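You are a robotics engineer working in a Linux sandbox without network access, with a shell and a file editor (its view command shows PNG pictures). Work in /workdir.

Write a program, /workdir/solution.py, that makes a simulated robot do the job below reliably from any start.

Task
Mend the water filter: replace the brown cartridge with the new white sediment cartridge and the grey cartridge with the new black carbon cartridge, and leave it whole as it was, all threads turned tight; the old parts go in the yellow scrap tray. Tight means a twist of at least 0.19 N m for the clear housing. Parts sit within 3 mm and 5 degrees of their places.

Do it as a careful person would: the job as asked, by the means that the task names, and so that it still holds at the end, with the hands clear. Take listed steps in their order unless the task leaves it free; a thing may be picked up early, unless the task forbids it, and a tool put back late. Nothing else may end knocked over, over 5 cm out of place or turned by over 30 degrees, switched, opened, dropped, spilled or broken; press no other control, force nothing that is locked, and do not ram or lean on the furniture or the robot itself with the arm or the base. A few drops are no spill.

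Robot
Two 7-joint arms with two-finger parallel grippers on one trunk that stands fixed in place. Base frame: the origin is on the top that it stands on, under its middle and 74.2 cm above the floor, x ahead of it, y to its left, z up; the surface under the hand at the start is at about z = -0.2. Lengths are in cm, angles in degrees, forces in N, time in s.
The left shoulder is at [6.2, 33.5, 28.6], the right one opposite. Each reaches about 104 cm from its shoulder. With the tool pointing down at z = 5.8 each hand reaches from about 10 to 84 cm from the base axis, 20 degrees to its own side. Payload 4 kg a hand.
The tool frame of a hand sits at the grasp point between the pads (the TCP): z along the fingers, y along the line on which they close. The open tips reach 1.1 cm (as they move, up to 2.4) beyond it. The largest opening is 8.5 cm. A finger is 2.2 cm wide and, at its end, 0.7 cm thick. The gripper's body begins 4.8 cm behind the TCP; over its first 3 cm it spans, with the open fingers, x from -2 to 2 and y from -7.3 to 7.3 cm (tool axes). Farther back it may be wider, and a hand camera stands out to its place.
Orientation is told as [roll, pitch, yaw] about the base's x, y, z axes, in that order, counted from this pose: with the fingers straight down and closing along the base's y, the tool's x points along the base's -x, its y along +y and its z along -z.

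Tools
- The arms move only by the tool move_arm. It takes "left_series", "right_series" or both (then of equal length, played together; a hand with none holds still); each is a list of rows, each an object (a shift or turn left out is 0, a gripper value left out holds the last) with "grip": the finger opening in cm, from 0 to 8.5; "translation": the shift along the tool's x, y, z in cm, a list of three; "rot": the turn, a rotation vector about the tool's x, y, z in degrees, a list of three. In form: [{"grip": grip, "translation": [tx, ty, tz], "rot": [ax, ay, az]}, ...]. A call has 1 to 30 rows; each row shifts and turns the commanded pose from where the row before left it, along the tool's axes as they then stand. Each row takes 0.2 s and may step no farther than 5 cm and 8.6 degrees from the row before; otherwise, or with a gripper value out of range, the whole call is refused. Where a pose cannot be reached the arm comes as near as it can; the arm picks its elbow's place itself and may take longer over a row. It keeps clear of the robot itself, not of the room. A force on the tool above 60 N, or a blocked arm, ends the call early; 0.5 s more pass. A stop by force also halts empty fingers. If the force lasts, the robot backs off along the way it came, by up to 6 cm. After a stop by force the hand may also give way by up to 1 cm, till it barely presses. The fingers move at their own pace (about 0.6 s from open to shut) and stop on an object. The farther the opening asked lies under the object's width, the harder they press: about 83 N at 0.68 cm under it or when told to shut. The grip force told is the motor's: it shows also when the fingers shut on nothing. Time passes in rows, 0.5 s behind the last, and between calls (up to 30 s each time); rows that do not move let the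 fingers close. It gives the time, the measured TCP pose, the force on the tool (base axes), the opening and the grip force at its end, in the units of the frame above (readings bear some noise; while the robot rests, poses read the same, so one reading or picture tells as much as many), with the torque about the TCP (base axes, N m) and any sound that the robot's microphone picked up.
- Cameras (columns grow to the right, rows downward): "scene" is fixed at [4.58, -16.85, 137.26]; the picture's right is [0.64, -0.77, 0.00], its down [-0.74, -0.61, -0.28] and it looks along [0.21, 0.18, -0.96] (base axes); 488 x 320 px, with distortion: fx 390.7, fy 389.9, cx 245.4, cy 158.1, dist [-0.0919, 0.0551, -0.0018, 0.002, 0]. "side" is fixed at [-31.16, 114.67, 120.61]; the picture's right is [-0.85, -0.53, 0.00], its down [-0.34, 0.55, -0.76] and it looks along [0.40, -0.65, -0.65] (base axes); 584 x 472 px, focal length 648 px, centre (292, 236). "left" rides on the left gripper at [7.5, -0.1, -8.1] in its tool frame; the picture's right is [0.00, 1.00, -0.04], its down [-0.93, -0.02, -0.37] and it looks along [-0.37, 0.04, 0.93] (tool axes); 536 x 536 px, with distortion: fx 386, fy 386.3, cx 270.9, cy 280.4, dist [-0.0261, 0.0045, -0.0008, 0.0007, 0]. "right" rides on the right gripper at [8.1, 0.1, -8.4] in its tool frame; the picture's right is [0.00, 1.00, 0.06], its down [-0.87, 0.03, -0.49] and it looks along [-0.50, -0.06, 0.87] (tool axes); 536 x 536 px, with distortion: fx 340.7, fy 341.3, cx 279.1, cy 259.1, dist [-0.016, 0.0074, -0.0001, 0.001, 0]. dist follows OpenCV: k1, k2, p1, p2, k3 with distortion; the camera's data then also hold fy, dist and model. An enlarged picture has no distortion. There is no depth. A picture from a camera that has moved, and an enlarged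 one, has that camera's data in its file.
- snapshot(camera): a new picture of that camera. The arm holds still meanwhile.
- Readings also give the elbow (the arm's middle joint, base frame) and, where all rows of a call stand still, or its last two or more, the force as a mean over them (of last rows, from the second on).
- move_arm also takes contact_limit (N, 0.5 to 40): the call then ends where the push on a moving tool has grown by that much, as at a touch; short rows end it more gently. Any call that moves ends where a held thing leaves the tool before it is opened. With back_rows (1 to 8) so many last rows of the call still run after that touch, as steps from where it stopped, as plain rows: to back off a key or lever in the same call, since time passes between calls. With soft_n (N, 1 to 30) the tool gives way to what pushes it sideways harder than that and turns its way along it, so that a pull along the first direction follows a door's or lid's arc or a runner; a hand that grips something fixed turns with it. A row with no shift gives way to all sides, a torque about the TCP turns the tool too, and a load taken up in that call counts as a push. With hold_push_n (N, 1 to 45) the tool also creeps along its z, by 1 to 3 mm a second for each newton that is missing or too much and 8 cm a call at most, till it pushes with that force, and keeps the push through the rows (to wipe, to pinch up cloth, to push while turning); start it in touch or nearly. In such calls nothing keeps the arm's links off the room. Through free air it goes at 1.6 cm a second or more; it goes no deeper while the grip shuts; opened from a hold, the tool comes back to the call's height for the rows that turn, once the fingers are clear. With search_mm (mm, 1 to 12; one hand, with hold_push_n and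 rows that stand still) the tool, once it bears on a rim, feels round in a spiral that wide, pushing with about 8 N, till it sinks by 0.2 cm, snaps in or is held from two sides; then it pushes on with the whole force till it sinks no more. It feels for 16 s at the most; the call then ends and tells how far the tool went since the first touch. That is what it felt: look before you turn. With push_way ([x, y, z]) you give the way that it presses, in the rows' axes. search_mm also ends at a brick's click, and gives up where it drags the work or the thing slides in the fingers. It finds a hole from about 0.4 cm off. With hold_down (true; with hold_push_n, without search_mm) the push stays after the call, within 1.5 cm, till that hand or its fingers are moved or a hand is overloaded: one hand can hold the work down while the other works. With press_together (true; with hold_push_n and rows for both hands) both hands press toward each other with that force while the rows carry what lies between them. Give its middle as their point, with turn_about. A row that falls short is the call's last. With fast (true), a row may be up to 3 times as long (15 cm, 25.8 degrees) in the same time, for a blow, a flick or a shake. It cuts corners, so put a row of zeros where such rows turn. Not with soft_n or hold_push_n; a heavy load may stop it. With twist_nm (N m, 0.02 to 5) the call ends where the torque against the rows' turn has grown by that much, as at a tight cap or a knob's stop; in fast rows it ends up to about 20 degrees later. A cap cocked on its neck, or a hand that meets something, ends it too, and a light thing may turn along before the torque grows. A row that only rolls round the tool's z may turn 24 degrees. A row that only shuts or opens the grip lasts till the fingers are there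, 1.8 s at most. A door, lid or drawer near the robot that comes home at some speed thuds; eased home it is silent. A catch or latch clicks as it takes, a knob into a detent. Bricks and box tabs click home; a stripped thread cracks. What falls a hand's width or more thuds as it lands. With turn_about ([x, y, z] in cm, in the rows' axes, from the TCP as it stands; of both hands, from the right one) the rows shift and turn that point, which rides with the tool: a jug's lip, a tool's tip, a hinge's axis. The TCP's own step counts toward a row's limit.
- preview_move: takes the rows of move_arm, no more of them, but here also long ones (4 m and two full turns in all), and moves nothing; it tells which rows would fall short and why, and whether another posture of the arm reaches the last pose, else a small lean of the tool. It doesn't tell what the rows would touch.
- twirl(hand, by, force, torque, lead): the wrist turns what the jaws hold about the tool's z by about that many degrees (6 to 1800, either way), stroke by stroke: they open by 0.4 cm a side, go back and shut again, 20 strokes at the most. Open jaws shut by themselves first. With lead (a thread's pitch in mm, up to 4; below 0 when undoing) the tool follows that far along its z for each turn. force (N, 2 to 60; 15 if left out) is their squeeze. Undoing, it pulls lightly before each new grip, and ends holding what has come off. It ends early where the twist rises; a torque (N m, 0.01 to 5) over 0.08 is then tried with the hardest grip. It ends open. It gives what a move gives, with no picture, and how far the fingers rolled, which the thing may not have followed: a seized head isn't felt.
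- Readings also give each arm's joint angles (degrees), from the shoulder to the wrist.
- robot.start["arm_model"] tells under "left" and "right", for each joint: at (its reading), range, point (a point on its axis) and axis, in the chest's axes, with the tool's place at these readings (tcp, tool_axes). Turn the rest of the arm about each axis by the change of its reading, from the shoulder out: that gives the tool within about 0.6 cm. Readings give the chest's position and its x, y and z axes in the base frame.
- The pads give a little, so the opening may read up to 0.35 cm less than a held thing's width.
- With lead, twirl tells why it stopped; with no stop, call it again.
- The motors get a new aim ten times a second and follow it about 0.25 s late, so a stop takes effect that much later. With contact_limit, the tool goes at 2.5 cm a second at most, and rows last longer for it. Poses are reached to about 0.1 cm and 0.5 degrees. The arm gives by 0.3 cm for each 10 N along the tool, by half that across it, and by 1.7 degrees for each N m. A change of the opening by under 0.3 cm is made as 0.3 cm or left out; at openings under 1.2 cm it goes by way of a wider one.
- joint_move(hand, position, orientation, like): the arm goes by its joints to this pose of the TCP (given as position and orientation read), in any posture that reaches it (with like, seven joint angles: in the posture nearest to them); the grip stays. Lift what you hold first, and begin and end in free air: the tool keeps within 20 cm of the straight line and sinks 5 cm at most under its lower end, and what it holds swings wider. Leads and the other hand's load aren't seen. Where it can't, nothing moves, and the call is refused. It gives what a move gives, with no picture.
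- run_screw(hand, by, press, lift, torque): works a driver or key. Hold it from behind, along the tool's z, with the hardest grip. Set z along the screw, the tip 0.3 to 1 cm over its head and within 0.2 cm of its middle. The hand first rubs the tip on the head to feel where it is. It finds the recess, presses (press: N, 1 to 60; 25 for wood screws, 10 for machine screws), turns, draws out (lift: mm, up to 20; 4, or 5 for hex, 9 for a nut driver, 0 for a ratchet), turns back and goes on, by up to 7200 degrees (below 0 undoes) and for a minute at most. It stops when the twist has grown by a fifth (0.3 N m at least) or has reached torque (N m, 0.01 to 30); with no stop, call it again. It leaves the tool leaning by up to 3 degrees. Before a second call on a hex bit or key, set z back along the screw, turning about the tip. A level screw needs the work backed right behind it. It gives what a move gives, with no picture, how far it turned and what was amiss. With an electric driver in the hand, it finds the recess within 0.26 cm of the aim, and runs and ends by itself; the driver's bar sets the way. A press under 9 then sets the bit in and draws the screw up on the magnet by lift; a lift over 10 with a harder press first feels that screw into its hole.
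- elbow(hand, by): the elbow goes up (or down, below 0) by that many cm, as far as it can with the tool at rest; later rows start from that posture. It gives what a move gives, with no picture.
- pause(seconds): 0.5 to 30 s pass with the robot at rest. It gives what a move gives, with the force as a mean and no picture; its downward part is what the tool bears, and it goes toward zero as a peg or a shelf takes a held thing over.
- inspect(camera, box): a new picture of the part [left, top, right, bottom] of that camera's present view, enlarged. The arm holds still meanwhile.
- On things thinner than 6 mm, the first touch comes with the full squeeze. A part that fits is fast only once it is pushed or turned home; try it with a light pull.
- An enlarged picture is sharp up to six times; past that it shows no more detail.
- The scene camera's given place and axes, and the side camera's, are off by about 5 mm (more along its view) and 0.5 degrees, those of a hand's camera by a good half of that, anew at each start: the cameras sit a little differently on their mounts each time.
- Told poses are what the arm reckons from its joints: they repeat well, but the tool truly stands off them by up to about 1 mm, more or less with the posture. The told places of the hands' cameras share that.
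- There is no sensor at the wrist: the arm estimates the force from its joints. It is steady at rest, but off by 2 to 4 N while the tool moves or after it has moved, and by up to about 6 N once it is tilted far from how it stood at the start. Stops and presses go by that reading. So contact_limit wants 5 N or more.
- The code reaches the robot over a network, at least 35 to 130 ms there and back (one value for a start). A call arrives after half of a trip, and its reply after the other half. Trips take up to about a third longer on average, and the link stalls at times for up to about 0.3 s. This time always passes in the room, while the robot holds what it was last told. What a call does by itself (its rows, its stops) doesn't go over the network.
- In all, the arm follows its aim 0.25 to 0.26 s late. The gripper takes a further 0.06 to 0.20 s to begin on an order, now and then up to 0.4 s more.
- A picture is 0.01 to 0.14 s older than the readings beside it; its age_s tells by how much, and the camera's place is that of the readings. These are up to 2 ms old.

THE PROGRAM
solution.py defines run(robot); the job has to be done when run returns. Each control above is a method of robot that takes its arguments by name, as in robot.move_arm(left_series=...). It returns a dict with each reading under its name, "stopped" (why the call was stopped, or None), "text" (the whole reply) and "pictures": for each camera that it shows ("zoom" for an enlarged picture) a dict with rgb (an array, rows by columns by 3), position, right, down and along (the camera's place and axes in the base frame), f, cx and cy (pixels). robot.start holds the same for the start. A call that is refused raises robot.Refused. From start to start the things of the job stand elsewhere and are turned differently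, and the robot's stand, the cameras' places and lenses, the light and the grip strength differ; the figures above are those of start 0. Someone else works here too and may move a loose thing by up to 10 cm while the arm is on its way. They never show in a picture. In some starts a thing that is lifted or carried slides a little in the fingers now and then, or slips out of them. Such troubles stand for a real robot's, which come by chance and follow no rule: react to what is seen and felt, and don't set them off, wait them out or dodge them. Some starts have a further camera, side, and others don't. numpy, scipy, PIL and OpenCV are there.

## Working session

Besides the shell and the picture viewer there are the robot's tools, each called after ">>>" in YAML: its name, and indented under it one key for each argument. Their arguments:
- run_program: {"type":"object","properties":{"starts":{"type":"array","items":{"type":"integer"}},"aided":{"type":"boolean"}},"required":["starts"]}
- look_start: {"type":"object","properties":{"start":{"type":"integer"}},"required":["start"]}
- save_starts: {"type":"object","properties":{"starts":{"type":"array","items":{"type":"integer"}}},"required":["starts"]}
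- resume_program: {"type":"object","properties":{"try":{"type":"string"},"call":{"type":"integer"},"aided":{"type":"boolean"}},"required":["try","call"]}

Start 0 reads:
t: 0.0
left_position: [33.94, 16.4, 40.81]
left_orientation: [0.0, 0.1, 0.0]
left_contact_force: [0.0, 0.0, 0.0]
left_wrist_torque: [0.0, 0.0, 0.0]
left_width: 8.52
left_grip_force: 0.1
left_joint angles: [18.4, 1.9, -12.6, 86.1, 0.4, 92.2, 149.0]
left_elbow: [7.4, 33.1, 70.61]
right_position: [44.61, -11.16, 31.22]
right_orientation: [0.0, 0.0, 0.0]
right_contact_force: [0.0, 0.0, 0.0]
right_wrist_torque: [0.0, 0.0, 0.0]
right_width: 8.52
right_grip_force: 0.1
right_joint angles: [6.3, 22.3, -34.4, 81.8, 12.6, 79.7, 139.1]
right_elbow: [21.63, -31.9, 67.6]
chest position: [0.0, -0.0, 28.56]
chest axes: [[1.0, 0.0, 0.0], [0.0, 1.0, 0.0], [0.0, 0.0, 1.0]]
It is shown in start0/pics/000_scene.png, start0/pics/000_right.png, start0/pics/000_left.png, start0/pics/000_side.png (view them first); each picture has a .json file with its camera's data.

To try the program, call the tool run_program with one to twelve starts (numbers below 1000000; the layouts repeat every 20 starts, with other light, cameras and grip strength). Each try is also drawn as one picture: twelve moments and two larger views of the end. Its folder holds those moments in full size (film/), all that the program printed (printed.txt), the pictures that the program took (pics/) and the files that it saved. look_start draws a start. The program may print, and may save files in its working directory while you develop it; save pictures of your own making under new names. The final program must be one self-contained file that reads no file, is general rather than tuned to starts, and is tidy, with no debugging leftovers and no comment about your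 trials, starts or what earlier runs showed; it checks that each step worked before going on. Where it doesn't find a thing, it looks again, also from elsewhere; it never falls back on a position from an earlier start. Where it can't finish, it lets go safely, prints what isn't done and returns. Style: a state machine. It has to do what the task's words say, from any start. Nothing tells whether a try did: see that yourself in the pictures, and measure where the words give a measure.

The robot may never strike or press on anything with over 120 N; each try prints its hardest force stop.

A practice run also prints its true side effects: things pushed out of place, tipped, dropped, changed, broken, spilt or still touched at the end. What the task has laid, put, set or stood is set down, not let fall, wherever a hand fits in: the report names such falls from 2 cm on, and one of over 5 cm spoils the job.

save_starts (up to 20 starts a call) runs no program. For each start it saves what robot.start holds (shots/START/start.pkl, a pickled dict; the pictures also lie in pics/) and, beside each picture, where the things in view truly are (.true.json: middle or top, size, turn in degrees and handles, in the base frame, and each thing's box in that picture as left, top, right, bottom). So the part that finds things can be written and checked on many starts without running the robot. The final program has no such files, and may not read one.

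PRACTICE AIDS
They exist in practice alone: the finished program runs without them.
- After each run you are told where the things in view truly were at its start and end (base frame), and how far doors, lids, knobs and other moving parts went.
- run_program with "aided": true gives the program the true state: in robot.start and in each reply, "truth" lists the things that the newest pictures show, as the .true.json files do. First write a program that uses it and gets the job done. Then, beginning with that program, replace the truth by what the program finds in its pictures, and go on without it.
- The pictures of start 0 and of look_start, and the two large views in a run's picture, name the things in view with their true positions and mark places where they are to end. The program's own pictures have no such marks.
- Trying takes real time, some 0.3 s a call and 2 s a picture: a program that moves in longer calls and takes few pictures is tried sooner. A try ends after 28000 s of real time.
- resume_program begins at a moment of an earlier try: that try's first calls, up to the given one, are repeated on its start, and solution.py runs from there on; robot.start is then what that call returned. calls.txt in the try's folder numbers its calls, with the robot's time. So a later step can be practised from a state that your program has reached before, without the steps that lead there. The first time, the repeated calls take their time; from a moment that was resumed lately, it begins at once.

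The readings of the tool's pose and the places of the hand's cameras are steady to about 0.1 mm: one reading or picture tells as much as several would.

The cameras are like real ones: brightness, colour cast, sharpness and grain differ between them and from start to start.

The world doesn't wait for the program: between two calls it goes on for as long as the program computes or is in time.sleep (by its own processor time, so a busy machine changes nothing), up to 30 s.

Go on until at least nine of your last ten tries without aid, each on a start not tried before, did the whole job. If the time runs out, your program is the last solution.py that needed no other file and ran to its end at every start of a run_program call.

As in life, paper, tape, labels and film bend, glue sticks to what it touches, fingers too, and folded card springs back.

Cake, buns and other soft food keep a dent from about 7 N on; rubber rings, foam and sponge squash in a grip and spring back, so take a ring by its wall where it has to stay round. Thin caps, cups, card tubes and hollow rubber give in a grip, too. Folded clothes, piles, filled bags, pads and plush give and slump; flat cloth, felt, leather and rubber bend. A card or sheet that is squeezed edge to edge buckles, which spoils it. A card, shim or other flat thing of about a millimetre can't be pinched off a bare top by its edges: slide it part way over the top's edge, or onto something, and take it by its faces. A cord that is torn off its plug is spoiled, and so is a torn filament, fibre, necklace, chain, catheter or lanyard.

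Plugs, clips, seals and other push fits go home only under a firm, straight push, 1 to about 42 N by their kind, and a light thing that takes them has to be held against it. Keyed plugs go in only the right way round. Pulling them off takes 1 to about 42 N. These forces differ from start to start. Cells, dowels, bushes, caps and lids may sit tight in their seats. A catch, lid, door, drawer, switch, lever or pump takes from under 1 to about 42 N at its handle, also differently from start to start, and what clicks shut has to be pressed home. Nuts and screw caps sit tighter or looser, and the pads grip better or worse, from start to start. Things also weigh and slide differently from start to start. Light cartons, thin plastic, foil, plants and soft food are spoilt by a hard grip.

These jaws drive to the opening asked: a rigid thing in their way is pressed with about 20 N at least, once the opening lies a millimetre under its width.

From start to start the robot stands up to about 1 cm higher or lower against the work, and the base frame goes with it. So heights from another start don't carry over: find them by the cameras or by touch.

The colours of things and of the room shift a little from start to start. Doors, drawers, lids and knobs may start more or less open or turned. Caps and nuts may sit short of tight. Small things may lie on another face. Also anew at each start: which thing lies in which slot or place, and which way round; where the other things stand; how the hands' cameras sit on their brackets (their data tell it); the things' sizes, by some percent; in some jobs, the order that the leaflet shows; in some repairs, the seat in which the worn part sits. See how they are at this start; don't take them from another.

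```bash
cd /workdir; ls -laR . | head -60; cat start0/pics/*.json; nproc; python3 -V; pip list 2>/dev/null
```

```text
.:
total 16
drwxr-xr-x  4 agent agent 4096 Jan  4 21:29 .
drwxr-xr-x 22 root  root  4096 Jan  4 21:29 ..
drwxr-xr-x  2 agent agent 4096 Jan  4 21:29 pics
drwxr-xr-x  3 agent agent 4096 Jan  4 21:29 start0

./pics:
total 8
drwxr-xr-x 2 agent agent 4096 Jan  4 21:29 .
drwxr-xr-x 4 agent agent 4096 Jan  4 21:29 ..

./start0:
total 12
drwxr-xr-x 3 agent agent 4096 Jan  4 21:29 .
drwxr-xr-x 4 agent agent 4096 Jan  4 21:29 ..
drwxr-xr-x 2 agent agent 4096 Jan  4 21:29 pics

./start0/pics:
total 1500
drwxr-xr-x 2 agent agent   4096 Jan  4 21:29 .
drwxr-xr-x 3 agent agent   4096 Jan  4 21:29 ..
-rw-r--r-- 1 agent agent    273 Jan  1  1970 000_left.json
-rw-r--r-- 1 agent agent 416219 Jan  1  1970 000_left.png
-rw-r--r-- 1 agent agent    270 Jan  1  1970 000_right.json
-rw-r--r-- 1 agent agent 376149 Jan  1  1970 000_right.png
-rw-r--r-- 1 agent agent    273 Jan  1  1970 000_scene.json
-rw-r--r-- 1 agent agent 263912 Jan  1  1970 000_scene.png
-rw-r--r-- 1 agent agent    198 Jan  1  1970 000_side.json
-rw-r--r-- 1 agent agent 448238 Jan  1  1970 000_side.png
{"position": [26.56, 16.3, 48.94], "right": [0.0001, 0.9991, 0.0428], "down": [0.9302, -0.0157, 0.3666], "along": [0.3669, 0.0398, -0.9294], "f": 386.0, "cx": 270.9, "cy": 280.4, "fy": 386.3, "dist": [-0.0261, 0.0045, -0.0008, 0.0007, 0], "model": "radial", "age_s": 0.085}{"position": [36.42, -11.1, 39.57], "right": [0.0032, 0.998, -0.0644], "down": [0.8686, 0.0292, 0.4946], "along": [0.4954, -0.0575, -0.8668], "f": 340.7, "cx": 279.1, "cy": 259.1, "fy": 341.3, "dist": [-0.016, 0.0074, -0.0001, 0.001, 0], "model": "radial", "age_s": 0.1}{"position": [4.58, -16.85, 137.26], "right": [0.635, -0.7725, 0.0], "down":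 [-0.7422, -0.6101, -0.2774], "along": [0.2143, 0.1761, -0.9608], "f": 390.7, "cx": 245.4, "cy": 158.1, "fy": 389.9, "dist": [-0.0919, 0.0551, -0.0018, 0.002, 0], "model": "radial", "age_s": 0.096}{"position": [-31.16, 114.67, 120.61], "right": [-0.8503, -0.5263, 0.0], "down": [-0.3396, 0.5486, -0.764], "along": [0.4021, -0.6496, -0.6452], "f": 648.4, "cx": 292.0, "cy": 236.0, "age_s": 0.103}2
Python 3.13.15
```

View /workdir/start0/pics/000_scene.png

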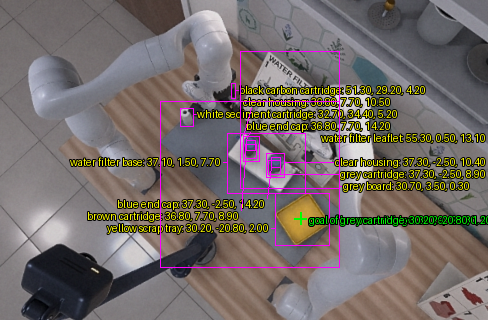

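View /workdir/start0/pics/000_side.png

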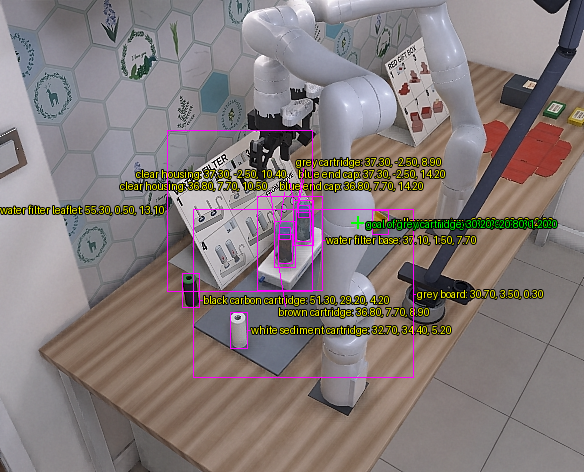

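View /workdir/start0/pics/000_left.png

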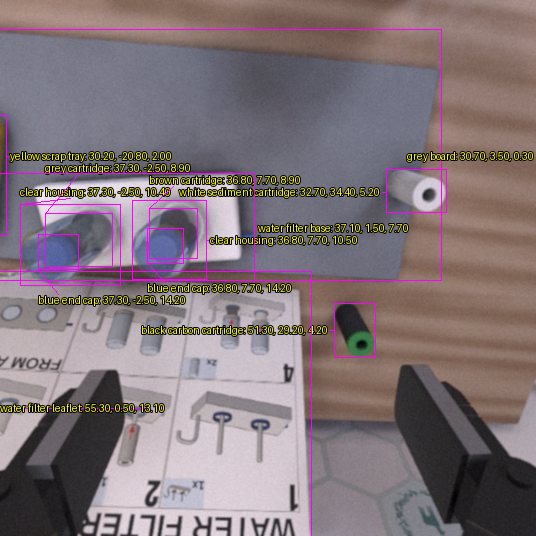

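View /workdir/start0/pics/000_right.png

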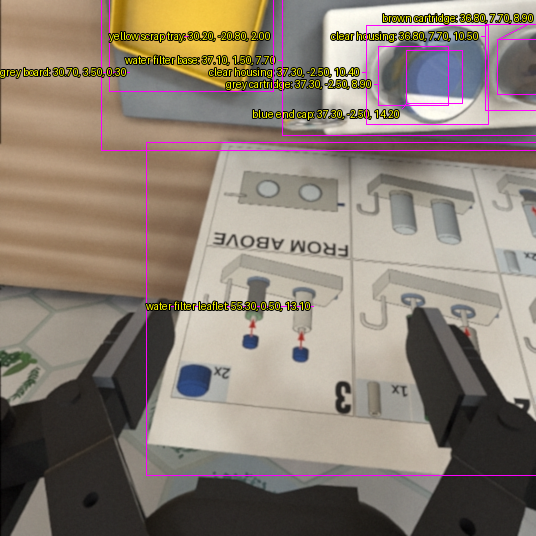

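>>> save_starts:
  starts: [0,1,2,3,4,5,6,7,8,9,10,11,12,13,14,15,16,17,18,19]

```text
shots/0: start.pkl, pics/000_scene.true.json, pics/000_right.true.json, pics/000_left.true.json, pics/000_side.true.json
shots/1: start.pkl, pics/000_scene.true.json, pics/000_right.true.json, pics/000_left.true.json, pics/000_side.true.json
shots/2: start.pkl, pics/000_scene.true.json, pics/000_right.true.json, pics/000_left.true.json, pics/000_side.true.json
shots/3: start.pkl, pics/000_scene.true.json, pics/000_right.true.json, pics/000_left.true.json, pics/000_side.true.json
shots/4: start.pkl, pics/000_scene.true.json, pics/000_right.true.json, pics/000_left.true.json, pics/000_side.true.json
shots/5: start.pkl, pics/000_scene.true.json, pics/000_right.true.json, pics/000_left.true.json, pics/000_side.true.json
shots/6: start.pkl, pics/000_scene.true.json, pics/000_right.true.json, pics/000_left.true.json, pics/000_side.true.json
shots/7: start.pkl, pics/000_scene.true.json, pics/000_right.true.json, pics/000_left.true.json, pics/000_side.true.json
shots/8: start.pkl, pics/000_scene.true.json, pics/000_right.true.json, pics/000_left.true.json, pics/000_side.true.json
shots/9: start.pkl, pics/000_scene.true.json, pics/000_right.true.json, pics/000_left.true.json, pics/000_side.true.json
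shots/10: start.pkl, pics/000_scene.true.json, pics/000_right.true.json, pics/000_left.true.json, pics/000_side.true.json
shots/11: start.pkl, pics/000_scene.true.json, pics/000_right.true.json, pics/000_left.true.json, pics/000_side.true.json
shots/12: start.pkl, pics/000_scene.true.json, pics/000_right.true.json, pics/000_left.true.json, pics/000_side.true.json
shots/13: start.pkl, pics/000_scene.true.json, pics/000_right.true.json, pics/000_left.true.json, pics/000_side.true.json
shots/14: start.pkl, pics/000_scene.true.json, pics/000_right.true.json, pics/000_left.true.json, pics/000_side.true.json
shots/15: start.pkl, pics/000_scene.true.json, pics/000_right.true.json, pics/000_left.true.json, pics/000_side.true.json
shots/16: start.pkl, pics/000_scene.true.json, pics/000_right.true.json, pics/000_left.true.json, pics/000_side.true.json
shots/17: start.pkl, pics/000_scene.true.json, pics/000_right.true.json, pics/000_left.true.json, pics/000_side.true.json
shots/18: start.pkl, pics/000_scene.true.json, pics/000_right.true.json, pics/000_left.true.json, pics/000_side.true.json
shots/19: start.pkl, pics/000_scene.true.json, pics/000_right.true.json, pics/000_left.true.json, pics/000_side.true.json
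```

```bash
cd /workdir; ls shots/0 shots/0/pics shots/1/pics; cat shots/0/pics/000_scene.true.json; python3 -c "
import pickle
d=pickle.load(open('shots/0/start.pkl','rb'))
for k,v in d.items():
    if k=='pictures':
        for c,p in v.items(): print(c,{a:(b if a!='rgb' else b.shape) for a,b in p.items()})
    else: print(k,':',v)
"
```

```text
shots/0:
pics
start.pkl

shots/0/pics:
000_left.json
000_left.png
000_left.true.json
000_right.json
000_right.png
000_right.true.json
000_scene.json
000_scene.png
000_scene.true.json
000_side.json
000_side.png
000_side.true.json

shots/1/pics:
000_left.json
000_left.png
000_left.true.json
000_right.json
000_right.png
000_right.true.json
000_scene.json
000_scene.png
000_scene.true.json
000_side.json
000_side.png
000_side.true.json
{"time_s": 0.0, "things": [{"name": "white sediment cartridge", "centre": [32.7, 34.4, 5.2], "size": [3.5, 3.3, 8.8], "yaw": -34.0, "tilt": 0, "foot_top_z": [0.8, 9.6], "box": [180, 108, 193, 126]}, {"name": "black carbon cartridge", "centre": [51.3, 29.2, 4.2], "size": [3.5, 3.3, 8.8], "yaw": -144.0, "tilt": 0, "foot_top_z": [-0.2, 8.6], "box": [231, 83, 235, 98]}, {"name": "blue end cap", "centre": [36.8, 7.7, 14.2], "size": [3.0, 3.0, 1.9], "yaw": -87.0, "tilt": 0, "foot_top_z": [13.3, 15.2], "box": [246, 140, 255, 150]}, {"name": "clear housing", "centre": [36.8, 7.7, 10.5], "size": [5.4, 5.3, 11.7], "yaw": 164.0, "tilt": 0, "foot_top_z": [4.7, 16.4], "box": [243, 136, 259, 161]}, {"name": "blue end cap", "centre": [37.3, -2.5, 14.2], "size": [3.0, 3.0, 1.9], "yaw": -87.0, "tilt": 0, "foot_top_z": [13.3, 15.2], "box": [271, 157, 280, 167]}, {"name": "clear housing", "centre": [37.3, -2.5, 10.4], "size": [5.4, 5.3, 11.7], "yaw": -18.0, "tilt": 0, "foot_top_z": [4.6, 16.2], "box": [266, 153, 284, 177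]}, {"name": "brown cartridge", "centre": [36.8, 7.7, 8.9], "size": [3.5, 3.3, 8.8], "yaw": -87.0, "tilt": 0, "foot_top_z": [4.5, 13.3], "box": [245, 144, 256, 158]}, {"name": "grey cartridge", "centre": [37.3, -2.5, 8.9], "size": [3.5, 3.3, 8.8], "yaw": -87.0, "tilt": 0, "foot_top_z": [4.5, 13.3], "box": [268, 160, 280, 174]}, {"name": "scrap", "top": [30.2, -20.8, 1.2], "size": [12.5, 13.7], "yaw": 71.0}, {"name": "water filter leaflet", "centre": [55.3, 0.5, 13.1], "size": [42.0, 19.3, 26.5], "yaw": -94.0, "tilt": 0, "foot_top_z": [-0.2, 26.3], "box": [240, 51, 339, 188]}, {"name": "water filter base", "centre": [37.1, 1.5, 7.7], "size": [28.6, 10.2, 13.8], "yaw": -87.0, "tilt": 0, "foot_top_z": [0.8, 14.6], "box": [227, 133, 305, 193]}, {"name": "yellow scrap tray", "centre": [30.2, -20.8, 2.0], "size": [13.1, 14.3, 2.4], "yaw": 71.0, "tilt": 0, "foot_top_z": [0.8, 3.2], "box": [275, 193, 329, 245]}, {"name": "grey board", "centre": [30.7, 3.5, 0.3], "size": [66.6, 26.1, 1.0], "yaw": -94.0, "tilt": 0, "foot_top_z": [-0.2, 0.8], "box": [160, 101, 339, 267]}]}stopped : None
text : t: 0.0
left_position: [33.94, 16.4, 40.81]
left_orientation: [0.0, 0.1, 0.0]
left_contact_force: [0.0, 0.0, 0.0]
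left_wrist_torque: [0.0, 0.0, 0.0]
left_width: 8.52
left_grip_force: 0.1
left_joint angles: [18.4, 1.9, -12.6, 86.1, 0.4, 92.2, 149.0]
left_elbow: [7.4, 33.1, 70.61]
right_position: [44.61, -11.16, 31.22]
right_orientation: [0.0, 0.0, 0.0]
right_contact_force: [0.0, 0.0, 0.0]
right_wrist_torque: [0.0, 0.0, 0.0]
right_width: 8.52
right_grip_force: 0.1
right_joint angles: [6.3, 22.3, -34.4, 81.8, 12.6, 79.7, 139.1]
right_elbow: [21.63, -31.9, 67.6]
chest position: [0.0, -0.0, 28.56]
chest axes: [[1.0, 0.0, 0.0], [0.0, 1.0, 0.0], [0.0, 0.0, 1.0]]
t : 0.0
left_position : [33.94, 16.4, 40.81]
left_orientation : [0.0, 0.1, 0.0]
left_contact_force : [0.0, 0.0, 0.0]
left_wrist_torque : [0.0, 0.0, 0.0]
left_width : 8.52
left_grip_force : 0.1
left_joint angles : [18.4, 1.9, -12.6, 86.1, 0.4, 92.2, 149.0]
left_elbow : [7.4, 33.1, 70.61]
right_position : [44.61, -11.16, 31.22]
right_orientation : [0.0, 0.0, 0.0]
right_contact_force : [0.0, 0.0, 0.0]
right_wrist_torque : [0.0, 0.0, 0.0]
right_width : 8.52
right_grip_force : 0.1
right_joint angles : [6.3, 22.3, -34.4, 81.8, 12.6, 79.7, 139.1]
right_elbow : [21.63, -31.9, 67.6]
chest position : [0.0, -0.0, 28.56]
chest axes : [[1.0, 0.0, 0.0], [0.0, 1.0, 0.0], [0.0, 0.0, 1.0]]
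scene {'position': array([  4.58, -16.85, 137.26]), 'right': array([ 0.635 , -0.7725,  0.    ]), 'down': array([-0.7422, -0.6101, -0.2774]), 'along': array([ 0.2143,  0.1761, -0.9608]), 'f': 390.7, 'cx': 245.4, 'cy': 158.1, 'fy': 389.9, 'dist': array([-0.0919,  0.0551, -0.0018,  0.002 ,  0.    ]), 'model': 'radial', 'age_s': 0.096, 'rgb': (320, 488, 3)}
right {'position': array([ 36.42, -11.1 ,  39.57]), 'right': array([ 0.0032,  0.998 , -0.0644]), 'down': array([0.8686, 0.0292, 0.4946]), 'along': array([ 0.4954, -0.0575, -0.8668]), 'f': 340.7, 'cx': 279.1, 'cy': 259.1, 'fy': 341.3, 'dist': array([-0.016 ,  0.0074, -0.0001,  0.001 ,  0.    ]), 'model': 'radial', 'age_s': 0.1, 'rgb': (536, 536, 3)}
left {'position': array([26.56, 16.3 , 48.94]), 'right': array([1.000e-04, 9.991e-01, 4.280e-02]), 'down': array([ 0.9302, -0.0157,  0.3666]), 'along': array([ 0.3669,  0.0398, -0.9294]), 'f': 386.0, 'cx': 270.9, 'cy': 280.4, 'fy': 386.3, 'dist': array([-0.0261,  0.0045, -0.0008,  0.0007,  0.    ]), 'model': 'radial', 'age_s': 0.085, 'rgb': (536, 536, 3)}
side {'position': array([-31.16, 114.67, 120.61]), 'right': array([-0.8503, -0.5263,  0.    ]), 'down': array([-0.3396,  0.5486, -0.764 ]), 'along': array([ 0.4021, -0.6496, -0.6452]), 'f': 648.4, 'cx': 292.0, 'cy': 236.0, 'age_s': 0.103, 'rgb': (472, 584, 3)}
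arm_model : {'left': {'at': [18.37, 1.93, -12.58, 86.06, 0.36, 92.15, 149.04], 'range': [[-175.0, 175.0], [-126.0, 126.0], [-175.0, 175.0], [2.0, 145.0], [-175.0, 175.0], [-117.0, 117.0], [-175.0, 175.0]], 'point': [[6.0, 33.0, -12.83], [6.17, 33.51, 0.0], [7.04, 33.89, 21.03], [7.39, 33.12, 42.06], [24.93, 21.87, 42.81], [34.0, 16.41, 43.19], [33.96, 16.4, 26.45]], 'axis': [[0.0, 0.0, -1.0], [0.3152, 0.949, 0.0], [0.0319, -0.0106, 0.9994], [0.5142, 0.8577, -0.0073], [0.8573, -0.5136, 0.0359], [0.514, 0.8578, -0.001], [-0.0019, 0.0, -1.0]], 'slides': [False, False, False, False, False, False, False], 'tcp': [33.93, 16.4, 12.24], 'tool_axes': [[-1.0, -0.0006, 0.0019], [-0.0006, 1.0, 0.0], [-0.0019, 0.0, -1.0]]}, 'right': {'at': [6.25, 22.33, -34.41, 81.79, 12.62, 79.73, 139.09], 'range': [[-175.0, 175.0], [-126.0, 126.0], [-175.0, 175.0], [2.0, 145.0], [-175.0, 175.0], [-117.0, 117.0], [-175.0, 175.0]], 'point': [[6.0, -33.0, -12.83], [6.06, -33.53, 0.0], [14.07, -33.3, 19.46], [21.63, -31.94, 39.06], [36.75, -18.03, 35.48], [44.62, -11.19, 33.6], [44.61, -11.18, 16.85]], 'axis': [[0.0, 0.0, 1.0], [-0.1089, 0.9941, 0.0], [-0.3777, -0.0414, -0.925], [-0.6094, 0.7632, 0.2147], [-0.7439, -0.6441, 0.1782], [-0.6546, 0.7559, -0.0002], [-0.0002, 0.0001, 1.0]], 'slides': [False, False, False, False, False, False, False], 'tcp': [44.61, -11.18, 2.65], 'tool_axes': [[-1.0, 0.0003, -0.0002], [0.0003, 1.0, -0.0001], [0.0002, -0.0001, -1.0]]}}
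```

```bash
cd /workdir; cat > show_truth.py <<'E'
import json,glob,pickle,sys
for s in map(int,sys.argv[1:]):
    d=pickle.load(open(f'shots/{s}/start.pkl','rb'))
    th={}
    for f in sorted(glob.glob(f'shots/{s}/pics/*.true.json')):
        for t in json.load(open(f))['things']:
            c=t.get('centre',t.get('top'))
            th[(t['name'],tuple(c))]=t
    print('=====',s,list(d['pictures']),d['left_position'],d['left_orientation'],d['right_position'],d['right_orientation'],d['pictures']['scene']['position'])
    for k in sorted(th):
        t=th[k]; print('  ',k[0].ljust(26),k[1],t['size'],t['yaw'],t.get('tilt'),t.get('foot_top_z'))
E
python3 show_truth.py 0 1 2 3 4 5 6 7 8 9
```

```text
===== 0 ['scene', 'right', 'left', 'side'] [33.94, 16.4, 40.81] [0.0, 0.1, 0.0] [44.61, -11.16, 31.22] [0.0, 0.0, 0.0] [  4.58 -16.85 137.26]
   black carbon cartridge     (51.3, 29.2, 4.2) [3.5, 3.3, 8.8] -144.0 0 [-0.2, 8.6]
   blue end cap               (36.8, 7.7, 14.2) [3.0, 3.0, 1.9] -87.0 0 [13.3, 15.2]
   blue end cap               (37.3, -2.5, 14.2) [3.0, 3.0, 1.9] -87.0 0 [13.3, 15.2]
   brown cartridge            (36.8, 7.7, 8.9) [3.5, 3.3, 8.8] -87.0 0 [4.5, 13.3]
   clear housing              (36.8, 7.7, 10.5) [5.4, 5.3, 11.7] 164.0 0 [4.7, 16.4]
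   clear housing              (37.3, -2.5, 10.4) [5.4, 5.3, 11.7] -18.0 0 [4.6, 16.2]
   grey board                 (30.7, 3.5, 0.3) [66.6, 26.1, 1.0] -94.0 0 [-0.2, 0.8]
   grey cartridge             (37.3, -2.5, 8.9) [3.5, 3.3, 8.8] -87.0 0 [4.5, 13.3]
   scrap                      (30.2, -20.8, 1.2) [12.5, 13.7] 71.0 None None
   water filter base          (37.1, 1.5, 7.7) [28.6, 10.2, 13.8] -87.0 0 [0.8, 14.6]
   water filter leaflet       (55.3, 0.5, 13.1) [42.0, 19.3, 26.5] -94.0 0 [-0.2, 26.3]
   white sediment cartridge   (32.7, 34.4, 5.2) [3.5, 3.3, 8.8] -34.0 0 [0.8, 9.6]
   yellow scrap tray          (30.2, -20.8, 2.0) [13.1, 14.3, 2.4] 71.0 0 [0.8, 3.2]
===== 1 ['scene', 'right', 'left', 'side'] [45.77, 4.62, 40.55] [-0.1, -0.1, -0.1] [43.03, -38.99, 38.42] [-0.1, 0.1, 0.0] [ -4.47   4.17 104.72]
   black carbon cartridge     (26.5, 25.9, 4.3) [3.8, 3.6, 9.4] -172.0 0 [-0.4, 9.0]
   blue end cap               (34.6, -16.4, 15.0) [3.2, 3.2, 2.0] -95.0 0 [14.0, 16.0]
   blue end cap               (35.5, -5.6, 15.0) [3.2, 3.2, 2.0] -95.0 0 [14.0, 16.0]
   brown cartridge            (35.5, -5.6, 9.2) [3.8, 3.6, 9.4] -95.0 0 [4.5, 13.9]
   clear housing              (34.6, -16.4, 10.8) [5.7, 5.7, 12.5] -50.0 0 [4.6, 17.0]
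   clear housing              (35.5, -5.6, 10.9) [5.7, 5.7, 12.5] 18.0 0 [4.6, 17.1]
   grey cartridge             (34.6, -16.4, 9.2) [3.8, 3.6, 9.4] -95.0 0 [4.5, 13.9]
   scrap                      (27.3, -38.5, 0.9) [12.8, 14.4] 87.0 None None
   water filter base          (35.0, -12.1, 7.9) [30.6, 10.9, 14.8] -95.0 0 [0.5, 15.3]
   water filter leaflet       (56.5, -11.4, 12.8) [42.0, 19.3, 26.5] -93.0 0 [-0.4, 26.1]
   white sediment cartridge   (27.1, 4.6, 5.3) [3.8, 3.6, 9.4] 62.0 0 [0.5, 10.0]
   yellow scrap tray          (27.3, -38.5, 1.8) [13.4, 15.0, 2.5] 87.0 0 [0.5, 3.0]
===== 2 ['scene', 'right', 'left', 'side'] [36.22, 10.15, 37.47] [0.0, 0.0, 0.0] [31.96, -19.78, 40.69] [0.0, 0.0, 0.0] [ 37.94 -17.41 107.83]
   black carbon cartridge     (38.3, 20.7, 5.7) [3.8, 3.6, 9.5] 11.0 0 [0.9, 10.4]
   blue end cap               (39.9, -0.8, 15.4) [3.2, 3.2, 2.0] -87.0 0 [14.4, 16.4]
   blue end cap               (40.5, -11.8, 15.4) [3.2, 3.2, 2.0] -87.0 0 [14.4, 16.4]
   brown cartridge            (39.9, -0.8, 9.6) [3.8, 3.6, 9.5] -87.0 0 [4.9, 14.4]
   clear housing              (39.9, -0.8, 11.2) [5.8, 5.7, 12.6] -87.0 0 [4.9, 17.5]
   clear housing              (40.5, -11.8, 11.2) [5.8, 5.7, 12.6] -45.0 0 [5.0, 17.5]
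   grey board                 (33.5, -8.0, 0.4) [67.6, 27.3, 1.0] -86.0 0 [0.0, 0.9]
   grey cartridge             (40.5, -11.8, 9.6) [3.8, 3.6, 9.5] -87.0 0 [4.9, 14.4]
   scrap                      (33.7, -33.2, 1.3) [13.4, 14.5] 97.0 None None
   water filter base          (40.3, -7.4, 8.4) [30.8, 11.0, 14.9] -87.0 0 [0.9, 15.8]
   water filter leaflet       (59.9, -6.9, 13.2) [42.0, 19.3, 26.5] -86.0 0 [0.0, 26.5]
   white sediment cartridge   (49.9, 30.6, 4.7) [3.8, 3.6, 9.5] -167.0 0 [0.0, 9.4]
   yellow scrap tray          (33.7, -33.2, 2.3) [14.1, 15.1, 2.7] 97.0 0 [0.9, 3.6]
===== 3 ['scene', 'right', 'left', 'side'] [36.46, 9.08, 39.7] [0.0, 0.1, 0.0] [37.16, -26.98, 38.85] [0.0, -0.1, 0.1] [ 11.9   -9.44 105.87]
   black carbon cartridge     (42.1, 26.1, 4.9) [3.5, 3.3, 8.8] 143.0 0 [0.5, 9.3]
   blue end cap               (36.6, -0.1, 14.0) [3.0, 3.0, 1.9] -87.0 0 [13.1, 14.9]
   blue end cap               (37.1, -10.3, 14.0) [3.0, 3.0, 1.9] -87.0 0 [13.1, 14.9]
   brown cartridge            (36.6, -0.1, 8.6) [3.5, 3.3, 8.8] -87.0 0 [4.2, 13.0]
   clear housing              (36.6, -0.1, 10.3) [5.4, 5.3, 11.7] 164.0 0 [4.4, 16.1]
   clear housing              (37.1, -10.3, 10.2) [5.4, 5.3, 11.7] 135.0 0 [4.4, 16.1]
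   grey board                 (30.9, -4.1, 0.0) [69.4, 26.7, 1.0] -89.0 0 [-0.5, 0.5]
   grey cartridge             (37.1, -10.3, 8.6) [3.5, 3.3, 8.8] -87.0 0 [4.2, 13.0]
   scrap                      (30.6, -32.4, 0.9) [11.7, 13.9] 94.0 None None
   water filter base          (36.9, -6.3, 7.4) [28.6, 10.2, 13.8] -87.0 0 [0.5, 14.3]
   water filter leaflet       (57.1, 0.5, 12.8) [42.0, 19.3, 26.5] -91.0 0 [-0.5, 26.0]
   white sediment cartridge   (29.6, 15.2, 4.9) [3.5, 3.3, 8.8] -73.0 0 [0.5, 9.3]
   yellow scrap tray          (30.6, -32.4, 1.8) [12.3, 14.6, 2.5] 94.0 0 [0.5, 3.0]
===== 4 ['scene', 'right', 'left', 'side'] [46.23, 28.66, 36.56] [0.0, 0.0, 0.1] [36.92, -7.05, 41.76] [0.0, 0.0, 0.1] [ -2.98   9.27 103.24]
   black carbon cartridge     (33.2, 43.8, 4.1) [3.7, 3.5, 9.3] -1.0 0 [-0.6, 8.7]
   blue end cap               (35.7, 1.9, 14.6) [3.1, 3.1, 2.0] -92.0 0 [13.7, 15.6]
   blue end cap               (36.0, 12.7, 14.6) [3.1, 3.1, 2.0] -92.0 0 [13.7, 15.6]
   brown cartridge            (36.0, 12.7, 9.0) [3.7, 3.5, 9.3] -92.0 0 [4.3, 13.6]
   clear housing              (35.7, 1.9, 10.6) [5.7, 5.6, 12.3] 62.0 0 [4.5, 16.8]
   clear housing              (36.0, 12.7, 10.6) [5.7, 5.6, 12.3] 32.0 0 [4.4, 16.8]
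   grey board                 (30.9, 6.5, -0.1) [65.5, 27.1, 1.0] -90.0 0 [-0.6, 0.4]
   grey cartridge             (35.7, 1.9, 9.0) [3.7, 3.5, 9.3] -92.0 0 [4.3, 13.6]
   scrap                      (31.7, -18.7, 0.8) [13.3, 14.5] 96.0 None None
   water filter base          (35.9, 6.2, 7.7) [30.2, 10.8, 14.6] -92.0 0 [0.4, 15.0]
   water filter leaflet       (57.3, 9.8, 12.7) [42.0, 19.3, 26.5] -90.0 0 [-0.6, 26.0]
   white sediment cartridge   (38.1, 34.6, 5.0) [3.7, 3.5, 9.3] -108.0 0 [0.4, 9.7]
   yellow scrap tray          (31.7, -18.7, 1.7) [14.0, 15.1, 2.6] 96.0 0 [0.4, 3.0]
===== 5 ['scene', 'right', 'left', 'side'] [42.61, 17.34, 32.1] [0.0, 0.0, 0.1] [32.85, -18.37, 42.28] [0.0, 0.0, 0.1] [ -4.52 -19.49 101.65]
   black carbon cartridge     (29.9, 31.0, 5.3) [3.9, 3.7, 9.6] 83.0 0 [0.4, 10.1]
   blue end cap               (33.1, -7.6, 15.2) [3.2, 3.2, 2.0] -92.0 0 [14.2, 16.2]
   blue end cap               (33.5, 3.5, 15.2) [3.2, 3.2, 2.0] -92.0 0 [14.2, 16.2]
   brown cartridge            (33.5, 3.5, 9.3) [3.9, 3.7, 9.6] -92.0 0 [4.5, 14.2]
   clear housing              (33.1, -7.6, 10.9) [5.9, 5.8, 12.8] -92.0 0 [4.5, 17.3]
   clear housing              (33.5, 3.5, 11.1) [5.9, 5.8, 12.8] 80.0 0 [4.7, 17.5]
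   grey board                 (27.8, -1.9, 0.0) [69.0, 27.9, 1.0] -92.0 0 [-0.5, 0.4]
   grey cartridge             (33.1, -7.6, 9.3) [3.9, 3.7, 9.6] -92.0 0 [4.5, 14.2]
   scrap                      (25.4, -28.9, 0.8) [12.4, 14.3] 93.0 None None
   water filter base          (33.3, -3.2, 8.0) [31.4, 11.2, 15.1] -92.0 0 [0.4, 15.6]
   water filter leaflet       (52.8, -2.7, 12.7) [42.0, 19.3, 26.5] -92.0 0 [-0.5, 26.0]
   white sediment cartridge   (30.1, 18.8, 5.3) [3.9, 3.7, 9.6] -41.0 0 [0.4, 10.1]
   yellow scrap tray          (25.4, -28.9, 1.6) [13.0, 14.9, 2.4] 93.0 0 [0.4, 2.8]
===== 6 ['scene', 'right', 'left', 'side'] [41.2, 20.4, 35.09] [0.1, 0.0, -0.2] [43.29, -15.7, 34.46] [0.0, 0.0, -0.1] [  5.5    3.91 106.74]
   black carbon cartridge     (56.0, 37.9, 1.7) [3.6, 3.5, 9.1] 133.0 90 [0.0, 3.4]
   blue end cap               (38.6, -3.7, 14.8) [3.1, 3.1, 1.9] -90.0 0 [13.9, 15.8]
   blue end cap               (38.6, 6.9, 14.8) [3.1, 3.1, 1.9] -90.0 0 [13.9, 15.8]
   brown cartridge            (38.6, 6.9, 9.3) [3.6, 3.5, 9.1] -90.0 0 [4.7, 13.8]
   clear housing              (38.6, -3.7, 10.8) [5.6, 5.5, 12.1] -90.0 0 [4.8, 16.8]
   clear housing              (38.6, 6.9, 10.8) [5.6, 5.5, 12.1] -90.0 0 [4.8, 16.8]
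   grey board                 (34.5, 2.1, 0.4) [65.9, 27.8, 1.0] -96.0 0 [0.0, 0.9]
   grey cartridge             (38.6, -3.7, 9.3) [3.6, 3.5, 9.1] -90.0 0 [4.7, 13.8]
   scrap                      (31.2, -20.7, 1.3) [12.3, 12.9] 67.0 None None
   water filter base          (38.6, 0.5, 8.0) [29.6, 10.5, 14.3] -90.0 0 [0.9, 15.2]
   water filter leaflet       (60.8, 3.4, 13.2) [42.0, 19.3, 26.5] -97.0 0 [0.0, 26.5]
   white sediment cartridge   (34.2, 21.2, 5.5) [3.6, 3.5, 9.1] 145.0 0 [0.9, 10.0]
   yellow scrap tray          (31.2, -20.7, 2.1) [12.9, 13.5, 2.4] 67.0 0 [0.9, 3.3]
===== 7 ['scene', 'right', 'left', 'side'] [36.71, 8.27, 41.08] [0.0, 0.0, 0.0] [41.26, -20.27, 36.31] [0.1, 0.0, -0.1] [ 21.22 -17.76 105.23]
   black carbon cartridge     (60.4, 20.0, 1.1) [3.6, 3.4, 9.0] 84.0 90 [-1.2, 3.3]
   blue end cap               (37.4, -0.8, 14.1) [3.0, 3.0, 1.9] -80.0 0 [13.1, 15.0]
   blue end cap               (39.2, -11.1, 14.1) [3.0, 3.0, 1.9] -80.0 0 [13.1, 15.0]
   brown cartridge            (37.4, -0.8, 8.6) [3.6, 3.4, 9.0] -80.0 0 [4.1, 13.1]
   clear housing              (37.4, -0.8, 10.1) [5.5, 5.4, 11.9] -10.0 0 [4.2, 16.1]
   clear housing              (39.2, -11.1, 10.2) [5.5, 5.4, 11.9] 52.0 0 [4.2, 16.1]
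   grey board                 (35.0, -3.7, -0.2) [69.0, 28.0, 1.0] -97.0 0 [-0.6, 0.3]
   grey cartridge             (39.2, -11.1, 8.6) [3.6, 3.4, 9.0] -80.0 0 [4.1, 13.1]
   scrap                      (32.2, -29.3, 0.7) [13.1, 13.8] 77.0 None None
   water filter base          (38.5, -7.0, 7.4) [29.2, 10.4, 14.1] -80.0 0 [0.3, 14.4]
   water filter leaflet       (60.7, -7.4, 12.6) [42.0, 19.3, 26.5] -99.0 0 [-0.6, 25.9]
   white sediment cartridge   (36.8, 25.1, 4.8) [3.6, 3.4, 9.0] -82.0 0 [0.3, 9.3]
   yellow scrap tray          (32.2, -29.3, 1.5) [13.8, 14.4, 2.4] 77.0 0 [0.3, 2.7]
===== 8 ['scene', 'right', 'left', 'side'] [36.12, 10.69, 38.69] [0.0, -0.1, 0.0] [47.93, -25.62, 32.07] [0.0, 0.0, 0.0] [ -0.25   4.58 103.24]
   black carbon cartridge     (49.2, 27.3, 4.3) [3.8, 3.6, 9.5] -104.0 0 [-0.5, 9.0]
   blue end cap               (36.9, 2.6, 15.0) [3.2, 3.2, 2.0] -71.0 0 [14.0, 16.0]
   blue end cap               (40.4, -7.8, 15.0) [3.2, 3.2, 2.0] -71.0 0 [14.0, 16.0]
   brown cartridge            (36.9, 2.6, 9.2) [3.8, 3.6, 9.5] -71.0 0 [4.5, 14.0]
   clear housing              (36.9, 2.6, 10.8) [5.8, 5.8, 12.6] -38.0 0 [4.5, 17.1]
   clear housing              (40.4, -7.8, 10.8) [5.8, 5.8, 12.6] -71.0 0 [4.5, 17.1]
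   grey board                 (34.3, -4.7, 0.0) [64.8, 26.0, 0.9] -84.0 0 [-0.5, 0.5]
   grey cartridge             (40.4, -7.8, 9.2) [3.8, 3.6, 9.5] -71.0 0 [4.5, 14.0]
   scrap                      (38.1, -29.5, 0.8) [12.5, 13.8] 86.0 None None
   water filter base          (39.0, -3.7, 7.9) [31.0, 11.0, 14.9] -71.0 0 [0.5, 15.4]
   water filter leaflet       (60.8, -3.6, 12.8) [42.0, 19.3, 26.5] -83.0 0 [-0.5, 26.1]
   white sediment cartridge   (34.1, 33.6, 4.3) [3.8, 3.6, 9.5] -154.0 0 [-0.5, 9.0]
   yellow scrap tray          (38.1, -29.5, 1.6) [13.1, 14.4, 2.4] 86.0 0 [0.5, 2.8]
===== 9 ['scene', 'right', 'left', 'side'] [42.02, 18.69, 33.01] [0.0, 0.0, 0.1] [42.32, -17.97, 35.64] [0.0, -0.1, 0.1] [  2.85  -1.15 106.12]
   black carbon cartridge     (45.1, 26.5, 5.4) [3.7, 3.5, 9.3] -129.0 0 [0.8, 10.1]
   blue end cap               (37.6, 7.3, 15.0) [3.1, 3.1, 2.0] -85.0 0 [14.0, 16.0]
   blue end cap               (38.5, -3.4, 15.0) [3.1, 3.1, 2.0] -85.0 0 [14.0, 16.0]
   brown cartridge            (37.6, 7.3, 9.3) [3.7, 3.5, 9.3] -85.0 0 [4.7, 14.0]
   clear housing              (37.6, 7.3, 10.9) [5.7, 5.6, 12.3] -36.0 0 [4.7, 17.1]
   clear housing              (38.5, -3.4, 10.9) [5.7, 5.6, 12.3] -2.0 0 [4.8, 17.1]
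   grey board                 (32.2, 0.5, 0.3) [64.8, 26.0, 0.9] -90.0 0 [-0.2, 0.8]
   grey cartridge             (38.5, -3.4, 9.3) [3.7, 3.5, 9.3] -85.0 0 [4.7, 14.0]
   scrap                      (32.0, -24.6, 1.2) [11.5, 12.7] 90.0 None None
   water filter base          (38.2, 0.9, 8.1) [30.2, 10.8, 14.6] -85.0 0 [0.8, 15.3]
   water filter leaflet       (57.5, -3.4, 13.1) [42.0, 19.3, 26.5] -91.0 0 [-0.2, 26.4]
   white sediment cartridge   (36.8, 39.7, 1.6) [3.7, 3.5, 9.3] 0.0 90 [-0.9, 4.1]
   yellow scrap tray          (32.0, -24.6, 2.1) [12.1, 13.3, 2.6] 90.0 0 [0.8, 3.4]
```

```bash
cd /workdir; mkdir -p view; cat > mont.py <<'E'
import pickle,sys,numpy as np,cv2
cam=sys.argv[1]; ims=[]
for s in map(int,sys.argv[3:]):
    d=pickle.load(open(f'shots/{s}/start.pkl','rb'))
    im=d['pictures'][cam]['rgb'].copy()
    print(s,im.shape)
    c=np.zeros((360,520,3),np.uint8) if cam=='scene' else np.zeros((540,540,3),np.uint8)
    k=min(c.shape[0]/im.shape[0],c.shape[1]/im.shape[1],1)
    if k<1: im=cv2.resize(im,None,fx=k,fy=k)
    c[:im.shape[0],:im.shape[1]]=im
    cv2.putText(c,str(s),(5,25),0,0.9,(255,0,0),2)
    ims.append(c)
n=3
while len(ims)%n: ims.append(ims[0]*0)
M=np.vstack([np.hstack(ims[i:i+n]) for i in range(0,len(ims),n)])
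cv2.imwrite(sys.argv[2],M[:,:,::-1])
E
python3 mont.py scene view/m1.png 0 1 2 3 4 5 6 7 8 >/dev/null; python3 mont.py scene view/m2.png 9 10 11 12 13 14 15 16 17 18 19
```

```text
9 (320, 488, 3)
10 (320, 488, 3)
11 (320, 488, 3)
12 (320, 488, 3)
13 (320, 488, 3)
14 (320, 488, 3)
15 (320, 488, 3)
16 (320, 488, 3)
17 (320, 488, 3)
18 (320, 488, 3)
19 (320, 488, 3)
```

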